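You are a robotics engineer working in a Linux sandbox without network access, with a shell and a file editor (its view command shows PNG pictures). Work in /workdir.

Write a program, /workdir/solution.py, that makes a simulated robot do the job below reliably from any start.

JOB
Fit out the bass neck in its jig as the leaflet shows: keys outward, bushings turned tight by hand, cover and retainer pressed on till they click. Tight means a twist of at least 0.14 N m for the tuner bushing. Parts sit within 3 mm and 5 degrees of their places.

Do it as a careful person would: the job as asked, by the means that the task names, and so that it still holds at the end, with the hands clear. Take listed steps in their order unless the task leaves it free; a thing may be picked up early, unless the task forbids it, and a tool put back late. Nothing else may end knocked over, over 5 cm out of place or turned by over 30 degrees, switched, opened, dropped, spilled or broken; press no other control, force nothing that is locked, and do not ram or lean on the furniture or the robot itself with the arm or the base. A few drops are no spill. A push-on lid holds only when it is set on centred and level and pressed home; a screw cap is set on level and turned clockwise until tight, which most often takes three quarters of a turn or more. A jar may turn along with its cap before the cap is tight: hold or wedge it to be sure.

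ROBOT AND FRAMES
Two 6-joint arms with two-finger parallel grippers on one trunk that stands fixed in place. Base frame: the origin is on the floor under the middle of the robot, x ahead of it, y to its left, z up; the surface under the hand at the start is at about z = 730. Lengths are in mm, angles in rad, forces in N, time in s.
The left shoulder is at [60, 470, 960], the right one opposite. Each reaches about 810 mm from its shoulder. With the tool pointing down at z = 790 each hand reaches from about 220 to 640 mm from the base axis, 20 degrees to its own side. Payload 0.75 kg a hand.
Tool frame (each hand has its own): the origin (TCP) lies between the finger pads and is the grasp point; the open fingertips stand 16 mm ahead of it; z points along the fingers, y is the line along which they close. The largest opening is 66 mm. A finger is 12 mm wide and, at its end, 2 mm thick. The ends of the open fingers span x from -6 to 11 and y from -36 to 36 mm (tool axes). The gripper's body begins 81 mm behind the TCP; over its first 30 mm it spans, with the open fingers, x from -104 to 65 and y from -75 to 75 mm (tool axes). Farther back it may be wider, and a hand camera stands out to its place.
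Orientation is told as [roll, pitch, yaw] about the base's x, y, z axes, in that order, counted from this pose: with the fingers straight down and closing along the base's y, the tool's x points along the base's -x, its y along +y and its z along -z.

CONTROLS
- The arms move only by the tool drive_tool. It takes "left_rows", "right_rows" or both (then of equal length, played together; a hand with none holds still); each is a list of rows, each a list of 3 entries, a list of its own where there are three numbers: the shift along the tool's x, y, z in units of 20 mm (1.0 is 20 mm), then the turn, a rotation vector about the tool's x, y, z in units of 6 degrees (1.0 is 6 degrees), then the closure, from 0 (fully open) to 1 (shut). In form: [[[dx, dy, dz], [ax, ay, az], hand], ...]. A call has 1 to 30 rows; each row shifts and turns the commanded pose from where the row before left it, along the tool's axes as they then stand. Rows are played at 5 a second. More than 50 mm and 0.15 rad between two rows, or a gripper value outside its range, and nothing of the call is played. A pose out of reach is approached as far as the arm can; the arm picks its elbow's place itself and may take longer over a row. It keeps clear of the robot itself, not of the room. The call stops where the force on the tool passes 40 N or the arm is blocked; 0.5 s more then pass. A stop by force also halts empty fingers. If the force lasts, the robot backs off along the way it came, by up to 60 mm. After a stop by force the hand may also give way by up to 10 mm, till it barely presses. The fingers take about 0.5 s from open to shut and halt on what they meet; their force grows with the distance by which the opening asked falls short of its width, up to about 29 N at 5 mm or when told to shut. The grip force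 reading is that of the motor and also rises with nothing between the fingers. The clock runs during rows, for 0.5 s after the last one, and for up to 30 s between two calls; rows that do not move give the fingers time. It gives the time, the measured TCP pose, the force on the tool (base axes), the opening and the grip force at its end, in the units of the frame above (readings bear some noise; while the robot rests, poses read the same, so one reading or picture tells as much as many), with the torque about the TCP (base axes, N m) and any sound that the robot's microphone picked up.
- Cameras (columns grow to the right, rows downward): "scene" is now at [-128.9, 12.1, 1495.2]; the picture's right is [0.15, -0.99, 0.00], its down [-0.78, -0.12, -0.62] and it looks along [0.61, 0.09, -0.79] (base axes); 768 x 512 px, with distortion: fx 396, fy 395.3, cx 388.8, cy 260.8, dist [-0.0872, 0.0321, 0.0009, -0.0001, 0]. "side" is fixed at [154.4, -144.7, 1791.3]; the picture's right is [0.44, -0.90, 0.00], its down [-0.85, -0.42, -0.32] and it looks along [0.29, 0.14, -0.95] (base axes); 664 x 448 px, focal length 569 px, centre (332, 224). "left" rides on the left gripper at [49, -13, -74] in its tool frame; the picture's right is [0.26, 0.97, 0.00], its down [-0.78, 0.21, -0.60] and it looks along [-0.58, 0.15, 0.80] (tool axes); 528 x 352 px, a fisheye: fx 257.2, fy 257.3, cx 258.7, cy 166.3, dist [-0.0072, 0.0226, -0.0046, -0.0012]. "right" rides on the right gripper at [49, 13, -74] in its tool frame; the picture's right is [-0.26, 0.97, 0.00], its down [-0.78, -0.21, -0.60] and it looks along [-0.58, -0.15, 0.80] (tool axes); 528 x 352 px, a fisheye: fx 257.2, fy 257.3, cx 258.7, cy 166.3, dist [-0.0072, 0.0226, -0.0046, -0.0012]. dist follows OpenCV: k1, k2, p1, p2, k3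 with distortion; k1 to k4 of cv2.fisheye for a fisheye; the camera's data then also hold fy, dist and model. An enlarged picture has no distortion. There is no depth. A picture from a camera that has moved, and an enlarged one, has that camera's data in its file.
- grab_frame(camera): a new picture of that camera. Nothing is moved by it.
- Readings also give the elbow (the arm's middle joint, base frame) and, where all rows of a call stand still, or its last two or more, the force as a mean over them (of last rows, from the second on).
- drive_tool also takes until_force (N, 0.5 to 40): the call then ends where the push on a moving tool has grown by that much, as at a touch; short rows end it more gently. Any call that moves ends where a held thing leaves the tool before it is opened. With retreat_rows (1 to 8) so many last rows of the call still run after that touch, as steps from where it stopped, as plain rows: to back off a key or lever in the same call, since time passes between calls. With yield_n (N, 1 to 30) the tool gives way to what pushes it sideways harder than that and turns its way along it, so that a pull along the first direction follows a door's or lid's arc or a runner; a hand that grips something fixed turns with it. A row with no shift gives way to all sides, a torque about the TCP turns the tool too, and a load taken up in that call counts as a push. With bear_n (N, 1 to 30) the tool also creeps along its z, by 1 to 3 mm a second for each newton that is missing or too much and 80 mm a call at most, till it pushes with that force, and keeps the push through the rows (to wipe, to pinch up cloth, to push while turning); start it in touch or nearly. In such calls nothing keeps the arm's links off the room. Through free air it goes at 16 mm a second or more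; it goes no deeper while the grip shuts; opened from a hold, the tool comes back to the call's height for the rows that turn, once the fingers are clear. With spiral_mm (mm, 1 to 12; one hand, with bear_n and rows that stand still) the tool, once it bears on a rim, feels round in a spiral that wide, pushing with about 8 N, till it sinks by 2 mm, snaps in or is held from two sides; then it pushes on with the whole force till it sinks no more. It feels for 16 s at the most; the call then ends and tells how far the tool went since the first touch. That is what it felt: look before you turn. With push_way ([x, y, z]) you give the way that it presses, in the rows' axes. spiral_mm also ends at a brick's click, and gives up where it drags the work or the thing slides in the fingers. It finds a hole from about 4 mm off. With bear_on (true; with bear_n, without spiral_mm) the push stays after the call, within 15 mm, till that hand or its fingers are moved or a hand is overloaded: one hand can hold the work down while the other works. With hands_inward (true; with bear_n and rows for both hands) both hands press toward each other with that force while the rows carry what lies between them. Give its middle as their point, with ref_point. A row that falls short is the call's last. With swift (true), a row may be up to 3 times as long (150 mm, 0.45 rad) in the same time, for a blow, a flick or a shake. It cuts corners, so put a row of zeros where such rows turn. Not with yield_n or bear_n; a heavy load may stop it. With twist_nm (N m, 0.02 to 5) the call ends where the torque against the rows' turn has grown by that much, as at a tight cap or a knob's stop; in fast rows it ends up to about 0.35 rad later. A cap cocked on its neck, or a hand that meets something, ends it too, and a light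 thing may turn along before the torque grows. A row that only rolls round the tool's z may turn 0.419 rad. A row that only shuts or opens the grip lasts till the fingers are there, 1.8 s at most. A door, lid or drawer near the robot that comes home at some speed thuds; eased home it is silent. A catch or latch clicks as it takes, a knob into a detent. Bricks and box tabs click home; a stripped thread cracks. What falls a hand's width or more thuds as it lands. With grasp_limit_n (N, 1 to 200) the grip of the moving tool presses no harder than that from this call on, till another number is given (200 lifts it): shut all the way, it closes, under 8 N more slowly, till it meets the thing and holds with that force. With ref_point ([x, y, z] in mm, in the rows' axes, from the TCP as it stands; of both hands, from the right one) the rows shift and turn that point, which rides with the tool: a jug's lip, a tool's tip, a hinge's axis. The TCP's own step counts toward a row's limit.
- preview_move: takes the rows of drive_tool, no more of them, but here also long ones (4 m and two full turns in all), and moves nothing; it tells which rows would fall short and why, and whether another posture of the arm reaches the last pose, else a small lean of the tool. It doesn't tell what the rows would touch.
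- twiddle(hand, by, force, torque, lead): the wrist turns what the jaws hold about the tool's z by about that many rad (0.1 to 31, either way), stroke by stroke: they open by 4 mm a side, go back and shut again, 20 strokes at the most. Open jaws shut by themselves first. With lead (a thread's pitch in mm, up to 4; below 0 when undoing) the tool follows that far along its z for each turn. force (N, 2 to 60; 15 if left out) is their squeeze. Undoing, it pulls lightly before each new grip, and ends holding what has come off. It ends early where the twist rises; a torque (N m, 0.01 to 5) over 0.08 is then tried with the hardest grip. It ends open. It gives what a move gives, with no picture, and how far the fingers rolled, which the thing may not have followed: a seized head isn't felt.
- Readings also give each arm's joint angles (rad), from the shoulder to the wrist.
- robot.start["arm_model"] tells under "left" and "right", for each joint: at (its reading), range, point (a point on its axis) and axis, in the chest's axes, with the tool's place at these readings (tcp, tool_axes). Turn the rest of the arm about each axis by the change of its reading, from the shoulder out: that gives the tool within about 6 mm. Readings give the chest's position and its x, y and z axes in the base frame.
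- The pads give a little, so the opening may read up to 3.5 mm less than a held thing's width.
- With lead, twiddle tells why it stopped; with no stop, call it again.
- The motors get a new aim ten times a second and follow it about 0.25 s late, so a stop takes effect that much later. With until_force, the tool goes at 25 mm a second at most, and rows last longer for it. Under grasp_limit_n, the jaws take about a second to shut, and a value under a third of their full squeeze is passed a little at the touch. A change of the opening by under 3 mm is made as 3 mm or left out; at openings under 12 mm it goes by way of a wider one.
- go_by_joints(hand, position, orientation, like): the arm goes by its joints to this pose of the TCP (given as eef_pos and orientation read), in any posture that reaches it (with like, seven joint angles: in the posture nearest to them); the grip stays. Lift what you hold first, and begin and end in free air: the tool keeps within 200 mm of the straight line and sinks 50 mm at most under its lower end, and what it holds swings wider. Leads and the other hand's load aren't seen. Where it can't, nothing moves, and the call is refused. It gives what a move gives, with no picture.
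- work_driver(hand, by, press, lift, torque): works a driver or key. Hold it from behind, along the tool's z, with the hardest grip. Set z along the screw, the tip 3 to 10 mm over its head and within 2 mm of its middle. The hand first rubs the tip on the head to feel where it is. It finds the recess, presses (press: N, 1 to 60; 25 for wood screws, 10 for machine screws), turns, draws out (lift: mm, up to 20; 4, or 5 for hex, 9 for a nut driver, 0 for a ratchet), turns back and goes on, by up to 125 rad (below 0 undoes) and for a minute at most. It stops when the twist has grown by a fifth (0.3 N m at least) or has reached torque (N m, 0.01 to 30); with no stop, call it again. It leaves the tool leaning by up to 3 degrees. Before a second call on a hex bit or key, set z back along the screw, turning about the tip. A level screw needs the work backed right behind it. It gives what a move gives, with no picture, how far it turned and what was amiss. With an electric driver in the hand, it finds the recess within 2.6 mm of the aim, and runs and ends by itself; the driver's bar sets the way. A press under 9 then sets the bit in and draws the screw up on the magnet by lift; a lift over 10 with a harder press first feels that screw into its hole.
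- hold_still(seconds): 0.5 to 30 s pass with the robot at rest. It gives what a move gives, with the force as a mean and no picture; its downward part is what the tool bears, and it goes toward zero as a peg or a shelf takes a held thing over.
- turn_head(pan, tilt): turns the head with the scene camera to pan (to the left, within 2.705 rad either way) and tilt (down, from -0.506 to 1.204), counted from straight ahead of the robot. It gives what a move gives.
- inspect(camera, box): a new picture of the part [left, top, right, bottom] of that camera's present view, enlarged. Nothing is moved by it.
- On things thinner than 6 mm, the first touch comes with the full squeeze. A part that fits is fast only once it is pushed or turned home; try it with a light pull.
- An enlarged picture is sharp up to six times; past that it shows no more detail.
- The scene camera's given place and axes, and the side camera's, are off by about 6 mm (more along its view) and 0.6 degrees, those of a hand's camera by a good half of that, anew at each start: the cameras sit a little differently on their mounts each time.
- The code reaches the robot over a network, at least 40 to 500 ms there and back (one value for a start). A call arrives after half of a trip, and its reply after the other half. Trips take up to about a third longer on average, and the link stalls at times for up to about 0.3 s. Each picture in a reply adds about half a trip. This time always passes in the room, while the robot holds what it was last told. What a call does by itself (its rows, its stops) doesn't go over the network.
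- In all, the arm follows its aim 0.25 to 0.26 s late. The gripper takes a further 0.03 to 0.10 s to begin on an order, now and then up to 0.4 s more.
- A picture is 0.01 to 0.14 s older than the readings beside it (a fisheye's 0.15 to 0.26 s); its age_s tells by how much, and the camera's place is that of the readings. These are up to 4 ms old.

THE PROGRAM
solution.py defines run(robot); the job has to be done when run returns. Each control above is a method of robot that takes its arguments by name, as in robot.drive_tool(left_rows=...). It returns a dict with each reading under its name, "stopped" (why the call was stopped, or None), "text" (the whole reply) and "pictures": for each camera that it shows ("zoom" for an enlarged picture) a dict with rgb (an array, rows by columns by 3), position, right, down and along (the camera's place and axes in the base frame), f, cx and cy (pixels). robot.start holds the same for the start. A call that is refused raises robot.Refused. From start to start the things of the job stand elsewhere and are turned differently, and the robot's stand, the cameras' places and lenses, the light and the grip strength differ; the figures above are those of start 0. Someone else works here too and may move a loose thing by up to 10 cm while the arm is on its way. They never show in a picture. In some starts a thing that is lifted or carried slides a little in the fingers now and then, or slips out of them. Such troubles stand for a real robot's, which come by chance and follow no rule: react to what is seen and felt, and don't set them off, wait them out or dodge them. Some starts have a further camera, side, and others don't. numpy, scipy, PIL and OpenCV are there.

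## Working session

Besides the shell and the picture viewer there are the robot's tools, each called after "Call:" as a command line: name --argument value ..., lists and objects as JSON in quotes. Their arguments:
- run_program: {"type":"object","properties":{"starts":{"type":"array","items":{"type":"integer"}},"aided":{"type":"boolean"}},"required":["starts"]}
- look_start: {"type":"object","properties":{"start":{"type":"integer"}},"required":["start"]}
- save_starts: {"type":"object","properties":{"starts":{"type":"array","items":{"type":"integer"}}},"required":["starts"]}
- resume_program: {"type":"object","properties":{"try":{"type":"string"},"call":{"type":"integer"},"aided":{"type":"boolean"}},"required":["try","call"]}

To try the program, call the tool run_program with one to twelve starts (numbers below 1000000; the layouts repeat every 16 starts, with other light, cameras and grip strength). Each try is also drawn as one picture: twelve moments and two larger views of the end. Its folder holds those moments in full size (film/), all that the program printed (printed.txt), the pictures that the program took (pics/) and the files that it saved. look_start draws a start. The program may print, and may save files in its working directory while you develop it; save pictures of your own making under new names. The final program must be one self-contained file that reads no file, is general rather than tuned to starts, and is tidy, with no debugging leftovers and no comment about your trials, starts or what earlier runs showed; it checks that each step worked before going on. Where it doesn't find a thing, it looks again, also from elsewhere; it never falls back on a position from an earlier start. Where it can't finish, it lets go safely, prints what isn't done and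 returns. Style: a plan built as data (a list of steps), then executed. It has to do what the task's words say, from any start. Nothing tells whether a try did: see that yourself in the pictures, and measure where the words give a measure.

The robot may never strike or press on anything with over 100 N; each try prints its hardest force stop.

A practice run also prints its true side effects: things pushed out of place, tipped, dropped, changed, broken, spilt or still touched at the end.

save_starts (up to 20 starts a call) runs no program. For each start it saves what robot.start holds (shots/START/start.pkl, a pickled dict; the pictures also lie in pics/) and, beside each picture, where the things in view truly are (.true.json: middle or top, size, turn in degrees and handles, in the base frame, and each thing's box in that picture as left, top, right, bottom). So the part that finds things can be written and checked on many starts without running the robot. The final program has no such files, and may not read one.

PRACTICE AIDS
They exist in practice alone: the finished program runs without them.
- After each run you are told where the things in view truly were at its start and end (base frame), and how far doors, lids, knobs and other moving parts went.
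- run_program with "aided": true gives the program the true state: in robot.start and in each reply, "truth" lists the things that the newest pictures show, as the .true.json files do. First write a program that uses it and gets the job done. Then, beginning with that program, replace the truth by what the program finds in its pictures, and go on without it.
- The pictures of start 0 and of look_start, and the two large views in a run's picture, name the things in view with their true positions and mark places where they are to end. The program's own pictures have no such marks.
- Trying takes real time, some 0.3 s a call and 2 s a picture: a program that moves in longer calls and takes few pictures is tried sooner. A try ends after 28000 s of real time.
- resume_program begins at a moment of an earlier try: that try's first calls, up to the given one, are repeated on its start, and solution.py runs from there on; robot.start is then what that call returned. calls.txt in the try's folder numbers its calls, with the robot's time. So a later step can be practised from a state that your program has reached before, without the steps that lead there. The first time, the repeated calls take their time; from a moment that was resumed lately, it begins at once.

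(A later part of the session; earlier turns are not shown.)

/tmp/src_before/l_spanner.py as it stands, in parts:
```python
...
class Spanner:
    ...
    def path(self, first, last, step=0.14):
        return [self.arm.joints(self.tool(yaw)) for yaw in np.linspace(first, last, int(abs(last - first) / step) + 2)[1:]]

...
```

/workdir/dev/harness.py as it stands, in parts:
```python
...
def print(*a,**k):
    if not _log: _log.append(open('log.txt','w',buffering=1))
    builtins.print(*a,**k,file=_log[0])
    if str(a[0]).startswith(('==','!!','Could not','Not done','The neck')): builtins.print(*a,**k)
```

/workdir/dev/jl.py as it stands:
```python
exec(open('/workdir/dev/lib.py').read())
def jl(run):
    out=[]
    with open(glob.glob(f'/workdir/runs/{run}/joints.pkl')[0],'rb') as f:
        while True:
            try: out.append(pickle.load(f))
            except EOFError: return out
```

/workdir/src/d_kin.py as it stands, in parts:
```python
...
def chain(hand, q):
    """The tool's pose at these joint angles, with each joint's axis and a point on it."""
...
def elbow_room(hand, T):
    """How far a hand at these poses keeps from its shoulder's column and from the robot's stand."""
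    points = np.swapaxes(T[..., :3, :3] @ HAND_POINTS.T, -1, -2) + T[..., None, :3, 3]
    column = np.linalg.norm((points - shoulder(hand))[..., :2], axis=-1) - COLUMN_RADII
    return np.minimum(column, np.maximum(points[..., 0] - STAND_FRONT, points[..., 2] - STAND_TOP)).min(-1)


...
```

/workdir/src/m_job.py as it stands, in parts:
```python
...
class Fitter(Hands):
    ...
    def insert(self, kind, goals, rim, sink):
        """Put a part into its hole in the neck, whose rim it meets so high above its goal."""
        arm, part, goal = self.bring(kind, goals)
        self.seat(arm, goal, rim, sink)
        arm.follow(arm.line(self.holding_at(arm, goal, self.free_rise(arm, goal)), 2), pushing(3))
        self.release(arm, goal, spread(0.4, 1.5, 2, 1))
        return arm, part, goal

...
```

```bash
cd /workdir && dev/lg 050_start11 62 240 'look|settle' | cut -c1-185
```

```text
[62] t=113.3 survey cpu 46 neck [0.12 -0.06 0.00 | 0.0 0.0 -0.0]
tuner 234*@(245,109,0) 228*@(245,233,0) 213*@(340,231,-0) 212*@(333,124,-0) 187*@(261,324,2)
washer 194*@(72,6,8) 179*@(72,62,8) 176*@(72,118,8) 156*@(72,230,8) 154*@(72,174,8)
bushing 259*@(41,-377,-0) 197*@(108,-448,-0) 195*@(205,-442,-0) 151*@(240,-392,-0) 113*@(152,-392,-0)
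nut 245*@(-60,-431,3) 19@(105,84,-0)
cover 146*@(-4,-420,-0) 33@(-64,301,-9)t14
retainer 50*@(25,-516,0)
#### bushing call 62 t 113.3
[64] examine bushing [41. -377. -0.] -> [('bushing', ([40.3, -377.1, 0.]), 'up', ([-0., 0., 1.]), 18)] ['bushing:0.77/550'] calls 2 cpu 0.6
[64] t=117.5 plan bushing right final=True from [40. -377. 0.] to [123. -290. 34.] tilt 5 5 st [349, 467] w=18.9 d=2.0 cpu 0.0
#### bushing call 64 t 117.5
[66] examine bushing [108. -448. -0.] -> [('bushing', ([108. , -448.2, 0.3]), 'up', ([0.01, -0. , 1.]), 29)] ['bushing:0.74/549'] calls 2 cpu 0.7
[66] t=120.4 plan bushing right final=True from [108. -448. 0.] to [123. -290. 34.] tilt 5 5 st [362, 467] w=18.9 d=2.0 cpu 0.0
#### bushing call 66 t 120.4
[68] examine bushing [205. -442. -0.] -> [('bushing', ([205.6, -442.2, 0.2]), 'up', ([0., -0., 1.]), 23)] ['bushing:0.74/542'] calls 2 cpu 0.6
[68] t=123.5 plan bushing right final=True from [206. -442. 0.] to [123. -290. 34.] tilt 5 5 st [454, 467] w=18.9 d=2.0 cpu 0.1
#### bushing call 68 t 123.5
[70] examine bushing [240. -392. -0.] -> [('bushing', ([240.4, -393.2, 0.4]), 'up', ([0.01, -0.01, 1.]), 29)] ['bushing:0.74/542'] calls 2 cpu 0.5
[70] t=126.3 plan bushing right final=True from [240. -393. 0.] to [123. -290. 34.] tilt 10 10 st [504, 450] w=18.9 d=2.0 cpu 0.1
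#### bushing call 70 t 126.3
[72] examine bushing [152. -392. -0.] -> [('bushing', ([151.9, -392.3, 0.4]), 'up', ([0.01, 0. , 1.]), 30)] ['bushing:0.76/547'] calls 2 cpu 0.6
[72] t=128.9 plan bushing right final=True from [152. -392. 0.] to [123. -290. 34.] tilt 5 5 st [426, 467] w=18.9 d=2.0 cpu 0.1
#### nut call 72 t 128.9
[76] examine nut [-60. -431. 3.] -> [('nut', ([-58.4, -431.8, 0.7]), 'up', ([0. , 0.06, 1.]), -33)] ['nut:0.74/478'] calls 4 cpu 6.7
[76] t=136.1 plan nut right final=True from [-58. -432. 1.] to [146. -123. 49.] tilt -30 -30 st [279, 559] w=5 d=1.5 cpu 0.0
[83] grip 0 -> 3.6 32.7
[84] move [0.09 0. -0.19] F [0.1 -0.8 -2.4]
== final grip nut call 85
[89] move [1. -0.25 0.35] F [0.4 -0.2 0.7]
[90] grip 13 -> 12.7 0.1
[91] move [-0.59 0.06 -0.21] F [-0.9 -0.6 -0.8]
#### cover call 92 t 176.0
[96] examine cover [-4. -420. -0.] -> [('cover', ([-3.8, -419.4, 0.5]), 'up', ([-0. , 0.01, 1.]), -63)] ['cover:0.68/387'] calls 4 cpu 7.1
[96] t=188.1 plan cover right final=True from [-4. -419. 0.] to [146. -162. 36.] tilt 20 20 st [318, 548] w=30.8 d=2.2 cpu 0.0
[101] push [-1.57 -0.11 0.12] F [-1.7 1.7 1.3] w 37.8 Mz -0.00
[102] grip 0 -> 29.6 32.9
[103] move [-1.19 0.09 -0.15] F [1.6 0.9 -2.9]
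== final grip cover call 104
[107] move [0.49 0.32 -0.03] F [2.3 0.6 -0.3]
[108] grip 39 -> 38.6 0.1
[109] move [-1.07 -1.16 0.13] F [-0.8 -0.1 -2.3]
#### retainer call 110 t 222.5
[112] examine retainer [25. -516. 0.] -> [('retainer', ([30.3, -519.7, 8.4]), 'up', ([0., 0., -1.]), 117)] ['retainer:0.67/282'] calls 2 cpu 0.6
[112] t=226.8 plan retainer right final=False from [30. -520. 8.] to [143. -69. 20.] tilt -40 50 st [382, 525] w=16 d=3.0 cpu 1.0
[117] push [-1.7 -0.04 1.73] F [-5.3 0.1 6.2] w 35.6 Mz -0.07
[118] grip 0 -> 14.3 33.3
[119] move [-0.6 -0.1 0.33] F [-0.1 -0.2 -1.5]
[123] move [-0.36 -1.57 0.3] F [-2.7 -2.6 1.]
[124] grip 23 -> 23.3 0.1
[125] move [-0.24 0.6 -1.19] F [0.8 2.1 -2.1]
[131] examine retainer [145. -62. 12.] -> [] ['kit:0.91/395'] calls 6 cpu 24.9
[159] t=297.4 survey cpu 22 neck [0.12 -0.06 0.00 | 0.0 0.0 -0.0]
tuner 231*@(245,109,0) 228*@(245,233,0) 214*@(340,231,-0) 212*@(333,124,-0) 188*@(261,324,2)
washer 194*@(72,6,8) 179*@(72,62,8) 173*@(72,118,8) 156*@(72,230,8) 150*@(72,174,8)
bushing
nut
cover
retainer
[161] examine tuner [245. 109. 0.] -> [('tuner', ([224. , 114.5, 0.]), 'up', ([0., -0., 1.]), 0)] ['tuner:0.68/829'] calls 2 cpu 1.8
[163] examine tuner [245. 233. 0.] -> [('tuner', ([223.6, 240.3, 0.5]), 'up', ([-0., -0., 1.]), 0)] ['tuner:0.70/852'] calls 2 cpu 2.1
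[165] examine tuner [340. 231. -0.] -> [('tuner', ([321.7, 218.2, 0.3]), 'up', ([-0. , -0.01, 1.]), 52)] ['tuner:0.67/860'] calls 2 cpu 1.8
[167] examine tuner [333. 124. -0.] -> [('tuner', ([311.3, 121.3, 0.5]), 'up', ([-0., -0., 1.]), 24)] ['tuner:0.69/808'] calls 2 cpu 1.6
[169] examine washer [72. 6. 8.] -> [('washer', ([72. , 6.2, 8.5]), 'up', ([0.01, -0.01, 1.]), 2)] ['washer:0.80/431 d[-0.03 0.01 0.01 | -0.0 0.0 1.6]'] calls 2 cpu 0.6
[173] examine tuner [261. 324. 2.] -> [('tuner', ([253.9, 303.2, 0.5]), 'up', ([-0.01, 0. , 1.]), 86)] ['tuner:0.68/756 d[-0.23 -0.62 0.59 | -0.3 0.0 -0.0]'] calls 4 cpu 
[225] examine retainer [69. 176. 0.] -> [('washer', ([71.7, 174. , 8.5]), 'up', ([0.02, -0. , 1.]), 4)] ['washer:0.64/401'] calls 4 cpu 28.9
[229] examine retainer [222. 253. 0.] -> [] ['kit:0.70/863'] calls 4 cpu 34.2
[233] examine retainer [70. 233. 0.] -> [('washer', ([71.7, 229.9, 8.5]), 'up', ([0.01, 0.01, 1.]), 4)] ['washer:0.71/409 d[-0.15 -0.15 0.01 | -0.0 0.0 1.5]'] calls 4 cpu
[237] examine retainer [72. 65. 0.] -> [('washer', ([71.8, 62. , 8.4]), 'up', ([0.02, -0.01, 1.]), 0)] ['washer:0.61/408'] calls 4 cpu 36.1
[239] examine washer [72. 118. 8.] -> [('washer', ([72. , 118.3, 8.5]), 'up', ([0.01, -0.01, 1.]), 0)] ['washer:0.79/432'] calls 2 cpu 0.6
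Could not retainer: no retainer is found.
!! at call 239
[240] grip 66 -> 66.0 0.1
```

```bash
cd /workdir && dev/lg 050_start11 110 131 | cut -c1-185; dev/ov 050_start11 113 131 4 400; python - <<'E'
import sys; sys.path.insert(0,'dev')
from jl import *
import numpy as np
np.set_printoptions(precision=1,suppress=True,linewidth=200)
for e in jl('050_start0'):
    if 125<=e['call']<=138 or 199<=e['call']<=203: print(e['call'],e['by'],'tgt',(e['path'][-1]*1000).round(),'q-t',(e['q']-e['path'][-1])*1000,'aim-t',(e['aim']-e['path'][-1])*1000,'room %.0f'%elbow_room('right',chain('right',e['q'])[0]))
E
```

```text
[110] look r kit:0.95/211 cover:0.67/534 d[-1.14 -0.18 0.01 | -0.0 -0.0 0.8]
#### retainer call 110 t 222.5
[112] look r kit:0.94/257
[112] examine retainer [25. -516. 0.] -> [('retainer', ([30.3, -519.7, 8.4]), 'up', ([0., 0., -1.]), 117)] ['retainer:0.67/282'] calls 2 cpu 0.6
[112] t=226.8 plan retainer right final=False from [30. -520. 8.] to [143. -69. 20.] tilt -40 50 st [382, 525] w=16 d=3.0 cpu 1.0
[114] look r retainer:0.69/405
[115] settle 1x [-0.31 -0.69 1.08]
[116] look r retainer:0.68/458
[117] push [-1.7 -0.04 1.73] F [-5.3 0.1 6.2] w 35.6 Mz -0.07
[118] grip 0 -> 14.3 33.3
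[119] move [-0.6 -0.1 0.33] F [-0.1 -0.2 -1.5]
[120] look r kit:0.95/121 retainer:0.71/383 d[0.16 -0.04 0.53 | 0.4 1.2 -0.4]
[122] look r kit:0.73/264 retainer:0.62/380
[123] move [-0.36 -1.57 0.3] F [-2.7 -2.6 1.]
[124] grip 23 -> 23.3 0.1
[125] move [-0.24 0.6 -1.19] F [0.8 2.1 -2.1]
[129] look l kit:0.90/698
[131] look l kit:0.91/395
[131] examine retainer [145. -62. 12.] -> [] ['kit:0.91/395'] calls 6 cpu 24.9
[114, 116, 120, 122, 129, 131]
125 cross tgt [-232.  411. 2474. 1718.  625.  350.] q-t [ 2.6 -2.9 -4.5 -1.1 -3.3  7.6] aim-t [  0.  -16.2  -1.8   0.6   2.4  -0. ] room 98
127 settle tgt [-236.  447. 2465. 1746.  631.  306.] q-t [ 1.8 -2.8  4.6  4.  -4.4 -0.8] aim-t [  0.  -16.4  -1.6   0.5   2.4  -0. ] room 95
128 settle tgt [-236.  447. 2465. 1746.  631.  306.] q-t [ -1.2   1.8   3.4  14.    0.6 -14.5] aim-t [ -1.1 -14.8  -4.4  -1.8   5.    0.5] room 96
130 pick tgt [-238.  517. 2451. 1812.  642.  217.] q-t [ -7.3 -11.5   3.1  -4.7   8.9  -1.9] aim-t [ -0.6 -15.9  -5.2  -5.6   4.8   4.2] room 97
131 move tgt [-245.  443. 2466. 1744.  643.  297.] q-t [ 3.2 -4.1 -7.1 -1.1 -5.9  4.3] aim-t [ -0.5 -15.6  -5.1  -4.7   4.4   3.6] room 100
133 settle tgt [-239.  448. 2463. 1735.  634.  313.] q-t [ -0.9  -0.8   2.7 -10.7   0.9  14.9] aim-t [ -0.5 -15.7  -4.6  -3.9   4.1   3.1] room 95
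134 settle tgt [-239.  448. 2463. 1735.  634.  313.] q-t [ -2.4  -1.8  -3.7 -12.1  -0.6  10.9] aim-t [  0.1 -15.3  -6.    2.2   3.5  -2.9] room 97
135 settle tgt [-239.  448. 2463. 1735.  634.  313.] q-t [ 1.6  1.6  0.4  5.2  1.1 -2.9] aim-t [  1.  -14.6  -4.6   5.8   3.7  -6.6] room 97
136 pick tgt [-237.  526. 2451. 1822.  645.  205.] q-t [ -7.1 -24.6  10.9  -3.4  12.5  -2.9] aim-t [  0.5 -15.5  -4.3   4.1   3.4  -5.6] room 96
137 move tgt [-244.  438. 2474. 1755.  648.  283.] q-t [-0.3 -3.9 -7.2  5.9 -1.5 -5.8] aim-t [  0.4 -15.2  -4.2   3.7   3.3  -4.7] room 98
200 settle tgt [-247.  449. 2457. 1708.  643.  337.] q-t [ -4.2 -11.3   3.3 -15.1   1.2   7.6] aim-t [  4.2 -11.3  -5.6   9.7   2.1  -7.1] room 97
201 settle tgt [-247.  449. 2457. 1708.  643.  337.] q-t [-1.3 -2.8  1.2 -1.9  0.8 -0.8] aim-t [  6.6  -5.5  -7.5  15.5   1.3 -11.5] room 97
202 pick tgt [-246.  532. 2439. 1792.  652.  231.] q-t [-10.2 -18.2   8.9 -18.   10.9   8.7] aim-t [  6.9  -5.2  -7.4  15.7   1.1 -10.9] room 96
```

```bash
cd /workdir && python - <<'E'
import cv2,numpy as np,glob
ims=[cv2.resize(cv2.imread(f'/workdir/runs/050_start11/ov_{c:04d}.jpg'),(400,400)) for c in (120,122,129,131)]
sc=sorted(glob.glob('/workdir/runs/050_start11/pics/*scene.png'))
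print(sc)
a=cv2.imread(sc[2]); a=cv2.resize(a[130:360,170:700],(1600,694),interpolation=cv2.INTER_CUBIC)
b=[cv2.resize(cv2.imread(f'/workdir/runs/050_start0/ov_{c:04d}.jpg'),(400,400)) for c in (124,126,129,199)]
cv2.imwrite('/tmp/a.png',np.vstack([np.hstack(ims),a,np.hstack(b)]))
E
```

```text
['/workdir/runs/050_start11/pics/000_scene.png', '/workdir/runs/050_start11/pics/005_scene.png', '/workdir/runs/050_start11/pics/160_scene.png', '/workdir/runs/050_start11/pics/281_scene.png', '/workdir/runs/050_start11/pics/400_scene.png']
```

View /tmp/a.png

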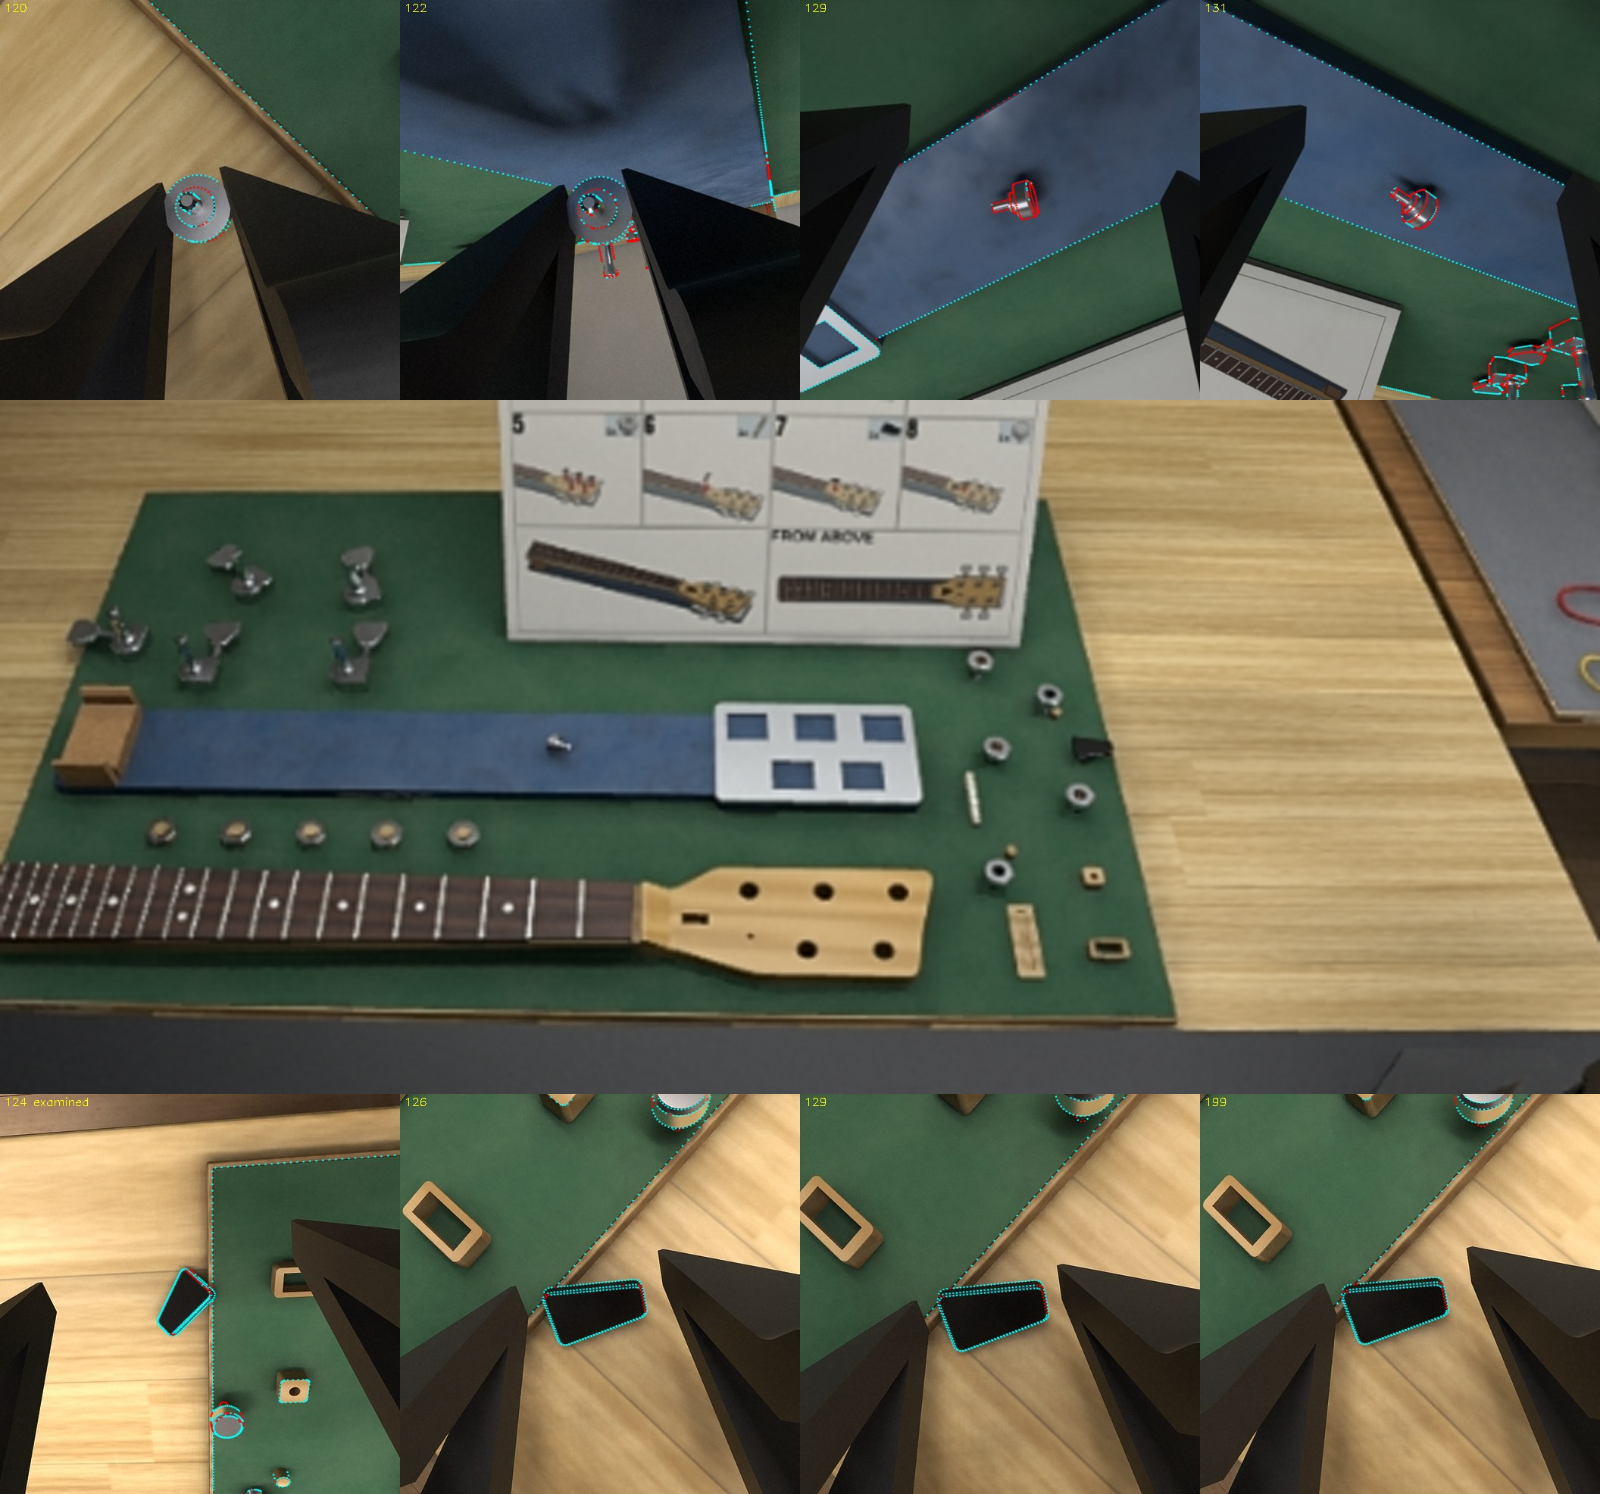

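```bash
cd /workdir; wc -l src/*.py; cat src/a_geom.py src/b_shape.py
```

```text
   122 src/a_geom.py
   142 src/b_shape.py
   170 src/c_view.py
    72 src/d_kin.py
   143 src/e_parts.py
    52 src/f_belief.py
   211 src/g_arm.py
   271 src/h_cell.py
   190 src/i_plan.py
   369 src/j_survey.py
   181 src/k_hands.py
   126 src/l_spanner.py
   237 src/m_job.py
    44 src/n_run.py
  2330 total
import collections
import contextlib
import functools
import itertools
import re

import cv2
import numpy as np
from scipy.spatial.transform import Rotation

# ------------------------------------------------------------------ geometry

DEG = np.pi / 180
X, Y, Z = np.eye(3)


def rot(vector):
    return cv2.Rodrigues(np.array(vector, float))[0]


def rotvec(R):
    return Rotation.from_matrix(R).as_rotvec()


def rx(a):
    c, s = np.cos(a), np.sin(a)
    return np.array([[1, 0, 0], [0, c, -s], [0, s, c]])


def ry(a):
    c, s = np.cos(a), np.sin(a)
    return np.array([[c, 0, s], [0, 1, 0], [-s, 0, c]])


def rz(a):
    c, s = np.cos(a), np.sin(a)
    return np.array([[c, -s, 0], [s, c, 0], [0, 0, 1]])


def pose(R=None, p=(0, 0, 0)):
    T = np.eye(4)
    if R is not None:
        T[:3, :3] = R
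    T[:3, 3] = p
    return T


def at(x, y, z, yaw=0.0):
    return pose(rz(yaw), (x, y, z))


def inv(T):
    return pose(T[:3, :3].T, -T[:3, :3].T @ T[:3, 3])


def apply(T, points):
    return np.asarray(points, float) @ T[:3, :3].T + T[:3, 3]


def nudged(T, twist):
    """T shifted by twist[:3] and turned about its own origin by twist[3:], in outer axes."""
    return pose(rot(twist[3:]) @ T[:3, :3], T[:3, 3] + twist[:3])


def shifted(T, shift):
    return pose(T[:3, :3], T[:3, 3] + shift)


def gap(A, B):
    """The twist for which nudged(A, twist) is B."""
    return np.r_[B[:3, 3] - A[:3, 3], rotvec(B[:3, :3] @ A[:3, :3].T)]


def unit(v):
    return v / (np.linalg.norm(v, axis=-1, keepdims=True) + 1e-12)


def length(v):
    return float(np.linalg.norm(v))


def wrap(a, period=2 * np.pi):
    return (a + period / 2) % period - period / 2


def yaw_of(T):
    return np.arctan2(T[1, 0] - T[0, 1], T[0, 0] + T[1, 1])


def angle_between(a, b):
    return float(np.arccos(np.clip(unit(a) @ unit(b), -1, 1)))


def skew(v):
    return np.array([[0, -v[2], v[1]], [v[2], 0, -v[0]], [-v[1], v[0], 0]])


def spread(xy, z, tilt, yaw):
    """Covariance of a pose from its standard deviations (mm, degrees)."""
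    return np.diag(np.array([xy, xy, z, tilt * DEG, tilt * DEG, yaw * DEG]) ** 2)


def carry(source, target):
    """The matrix that tells a twist about the point source as one about the point target."""
    A = np.eye(6)
    A[:3, 3:] = -skew(np.asarray(target) - source)
    return A


def about(point, T, deviations):
    """The covariance of a pose T whose deviations (mm, degrees) are told about another point."""
    A = carry(point, T[:3, 3])
    return A @ np.diag(np.array(deviations) * (1, 1, 1, DEG, DEG, DEG)) ** 2 @ A.T


def both(R):
    """The matrix that turns both halves of a twist."""
    return np.kron(np.eye(2), R)


def between(A, B, share):
    return nudged(A, share * gap(A, B))
# -------------------------------------------------------------------- shapes


def circle(radius, x=0.0, y=0.0, n=24):
    a = (np.arange(n) + 0.5) * 2 * np.pi / n
    return np.c_[x + radius * np.cos(a), y + radius * np.sin(a)]


def rounded(corners, radius):
    """An anticlockwise convex outline with its corners rounded off."""
    corners, out = np.asarray(corners, float), []
    for before, here, after in zip(np.roll(corners, 1, 0), corners, np.roll(corners, -1, 0)):
        u, v = unit(here - before), unit(after - here)
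        turn = np.arctan2(u[0] * v[1] - u[1] * v[0], u @ v)
        centre = here + unit(v - u) * radius / np.cos(turn / 2)
        a = np.arctan2(-u[0], u[1]) + np.linspace(0, turn, 5)
        out.extend(centre + radius * np.c_[np.cos(a), np.sin(a)])
    return np.array(out)


def rectangle(x0, x1, y0, y1, radius=0.0):
    corners = np.array([[x0, y0], [x1, y0], [x1, y1], [x0, y1]], float)
    return rounded(corners, radius) if radius else corners


def ring(outline, z):
    return np.c_[outline, np.broadcast_to(z, len(outline))]


class Shape:
    """A rigid thing as convex solids, with points along the edges that a camera can see."""

    def __init__(self, step):
        self.step = step
        self.solids = []
        self.rows = []

    def line(self, a, b, face, other_face, smooth=False, weight=1.0, bright=0):
        """An edge between two faces; seen from face, it is brighter on its left (1) or right (-1)."""
        a, b = np.asarray(a, float), np.asarray(b, float)
        size = length(b - a)
        n = max(1, int(round(size / self.step)))
        for k in range(n):
            self.rows.append(np.r_[a + (b - a) * (k + 0.5) / n, (b - a) / size, face, other_face,
                                   smooth, weight * size / n, bright])
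        return self

    def mark(self, outline, z, weight=1.0, bright=0, face=Z):
        """The rim of a hole or an inlay in a level face."""
        points = ring(outline, z)
        for a, b in zip(points, np.roll(points, -1, 0)):
            self.line(a, b, face, face, weight=weight, bright=bright * face[2])
        return self

    def loft(self, lower, upper, weights=(1.0, 1.0, 1.0), bright=0):
        """A solid between two rings; weights tell how well its foot, sides and top rim show."""
        after, above = np.roll(lower, -1, 0), np.roll(upper, -1, 0)
        sides = unit(np.cross(above - lower, upper - after))
        top = unit(np.cross(upper, above).sum(0))
        foot = -unit(np.cross(lower, after).sum(0))
        normals = np.vstack([sides, foot, top])
        corners = np.vstack([lower, upper])
        self.solids.append((normals, (corners @ normals.T).max(0), corners))
        for k, side in enumerate(sides):
            if weights[0]:
                self.line(lower[k], after[k], foot, side, weight=weights[0])
            if weights[1]:
                self.line(lower[k], upper[k], sides[k - 1], side, sides[k - 1] @ side > 0.8, weights[1])
            if weights[2]:
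                self.line(upper[k], above[k], top, side, weight=weights[2], bright=bright)
        return self

    def prism(self, outline, z0, z1, weights=(1.0, 1.0, 1.0), bright=0):
        return self.loft(ring(outline, z0), ring(outline, z1), weights, bright)

    def distance(self, points):
        """About how far each point is outside the shape."""
        return np.min([(points @ normals.T - offsets).max(1) for normals, offsets, _ in self.solids], 0)

    def clearance(self, points, cap):
        """The same, but no more than cap, which is quicker."""
        near = ((self.boxes[:, 0] < points.max(0) + cap) & (self.boxes[:, 1] > points.min(0) - cap)).all(1)
        least = np.full(len(points), float(cap))
        for k in np.flatnonzero(near):
            least = np.minimum(least, (self.solids[k][0] @ points.T - self.solids[k][1][:, None]).max(0))
        return least

    def inside(self, points, margin=0.0):
        return self.distance(points) < margin

    def done(self):
        """Pack the edge points, leaving out seams between solids that join flush."""
        rows = np.array(self.rows).reshape(-1, 15)
        P, A, B = rows[:, 0:3], rows[:, 6:9], rows[:, 9:12]
        seam = self.inside(P, -0.1)
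        for one, two in ((A, B), (B, A)):
            beyond = P + 0.3 * unit(two - one * (one * two).sum(1, keepdims=True))
            flush = self.inside(beyond - 0.15 * one) & ~self.inside(beyond + 0.15 * one)
            seam |= flush & ((one * two).sum(1) < 0.8)
        self.rows = rows[~seam]
        self.corners = np.vstack([solid[2] for solid in self.solids] + [P])
        self.boxes = np.array([(c.min(0), c.max(0)) for _, _, c in self.solids])
        self.middle = (self.corners.min(0) + self.corners.max(0)) / 2
        self.radius = np.linalg.norm(self.corners - self.middle, axis=1).max()
        self.balls = [(c.mean(0), np.linalg.norm(c - c.mean(0), axis=1).max()) for _, _, c in self.solids]
        return self

    def hides(self, points, eye, margin=-0.15):
        """Which points lie behind this shape as seen from eye (all in its own frame)."""
        hidden = np.zeros(len(points), bool)
        rays = eye - points
        squares = (rays * rays).sum(1)
        for (normals, offsets, _), (centre, radius) in zip(self.solids, self.balls):
            along = np.clip(((centre - points) * rays).sum(1) / squares, 0, 1)
            miss = points + along[:, None] * rays - centre
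            near = np.flatnonzero(~hidden & ((miss * miss).sum(1) < (radius + margin + 1) ** 2))
            if len(near):
                room = offsets + margin - points[near] @ normals.T
                rate = rays[near] @ normals.T + 1e-9
                enter = np.where(rate < 0, room / rate, 0).max(1)
                leave = np.where(rate > 0, room / rate, 1).min(1)
                hidden[near] = np.maximum(enter, 0) < np.minimum(leave, 1)
        return hidden

    def showing(self, eye):
        """The edge points that face eye and that the shape itself does not hide."""
        rows = self.rows
        rays = eye - rows[:, 0:3]
        one, two = (rays * rows[:, 6:9]).sum(1) > 0, (rays * rows[:, 9:12]).sum(1) > 0
        rows = rows[np.where(rows[:, 12] > 0, one != two, one | two)]
        return rows[~self.hides(rows[:, 0:3], eye)]


def joined(members):
    """Shapes at given poses as one."""
    whole = Shape(members[0][0].step)
    for shape, T in members:
        R, rows = T[:3, :3], shape.rows
        whole.solids += [(normals @ R.T, offsets + normals @ R.T @ T[:3, 3], apply(T, corners))
                         for normals, offsets, corners in shape.solids]
        whole.rows += list(np.c_[apply(T, rows[:, :3]), rows[:, 3:12] @ np.kron(np.eye(3), R.T), rows[:, 12:]])
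    return whole.done()
```

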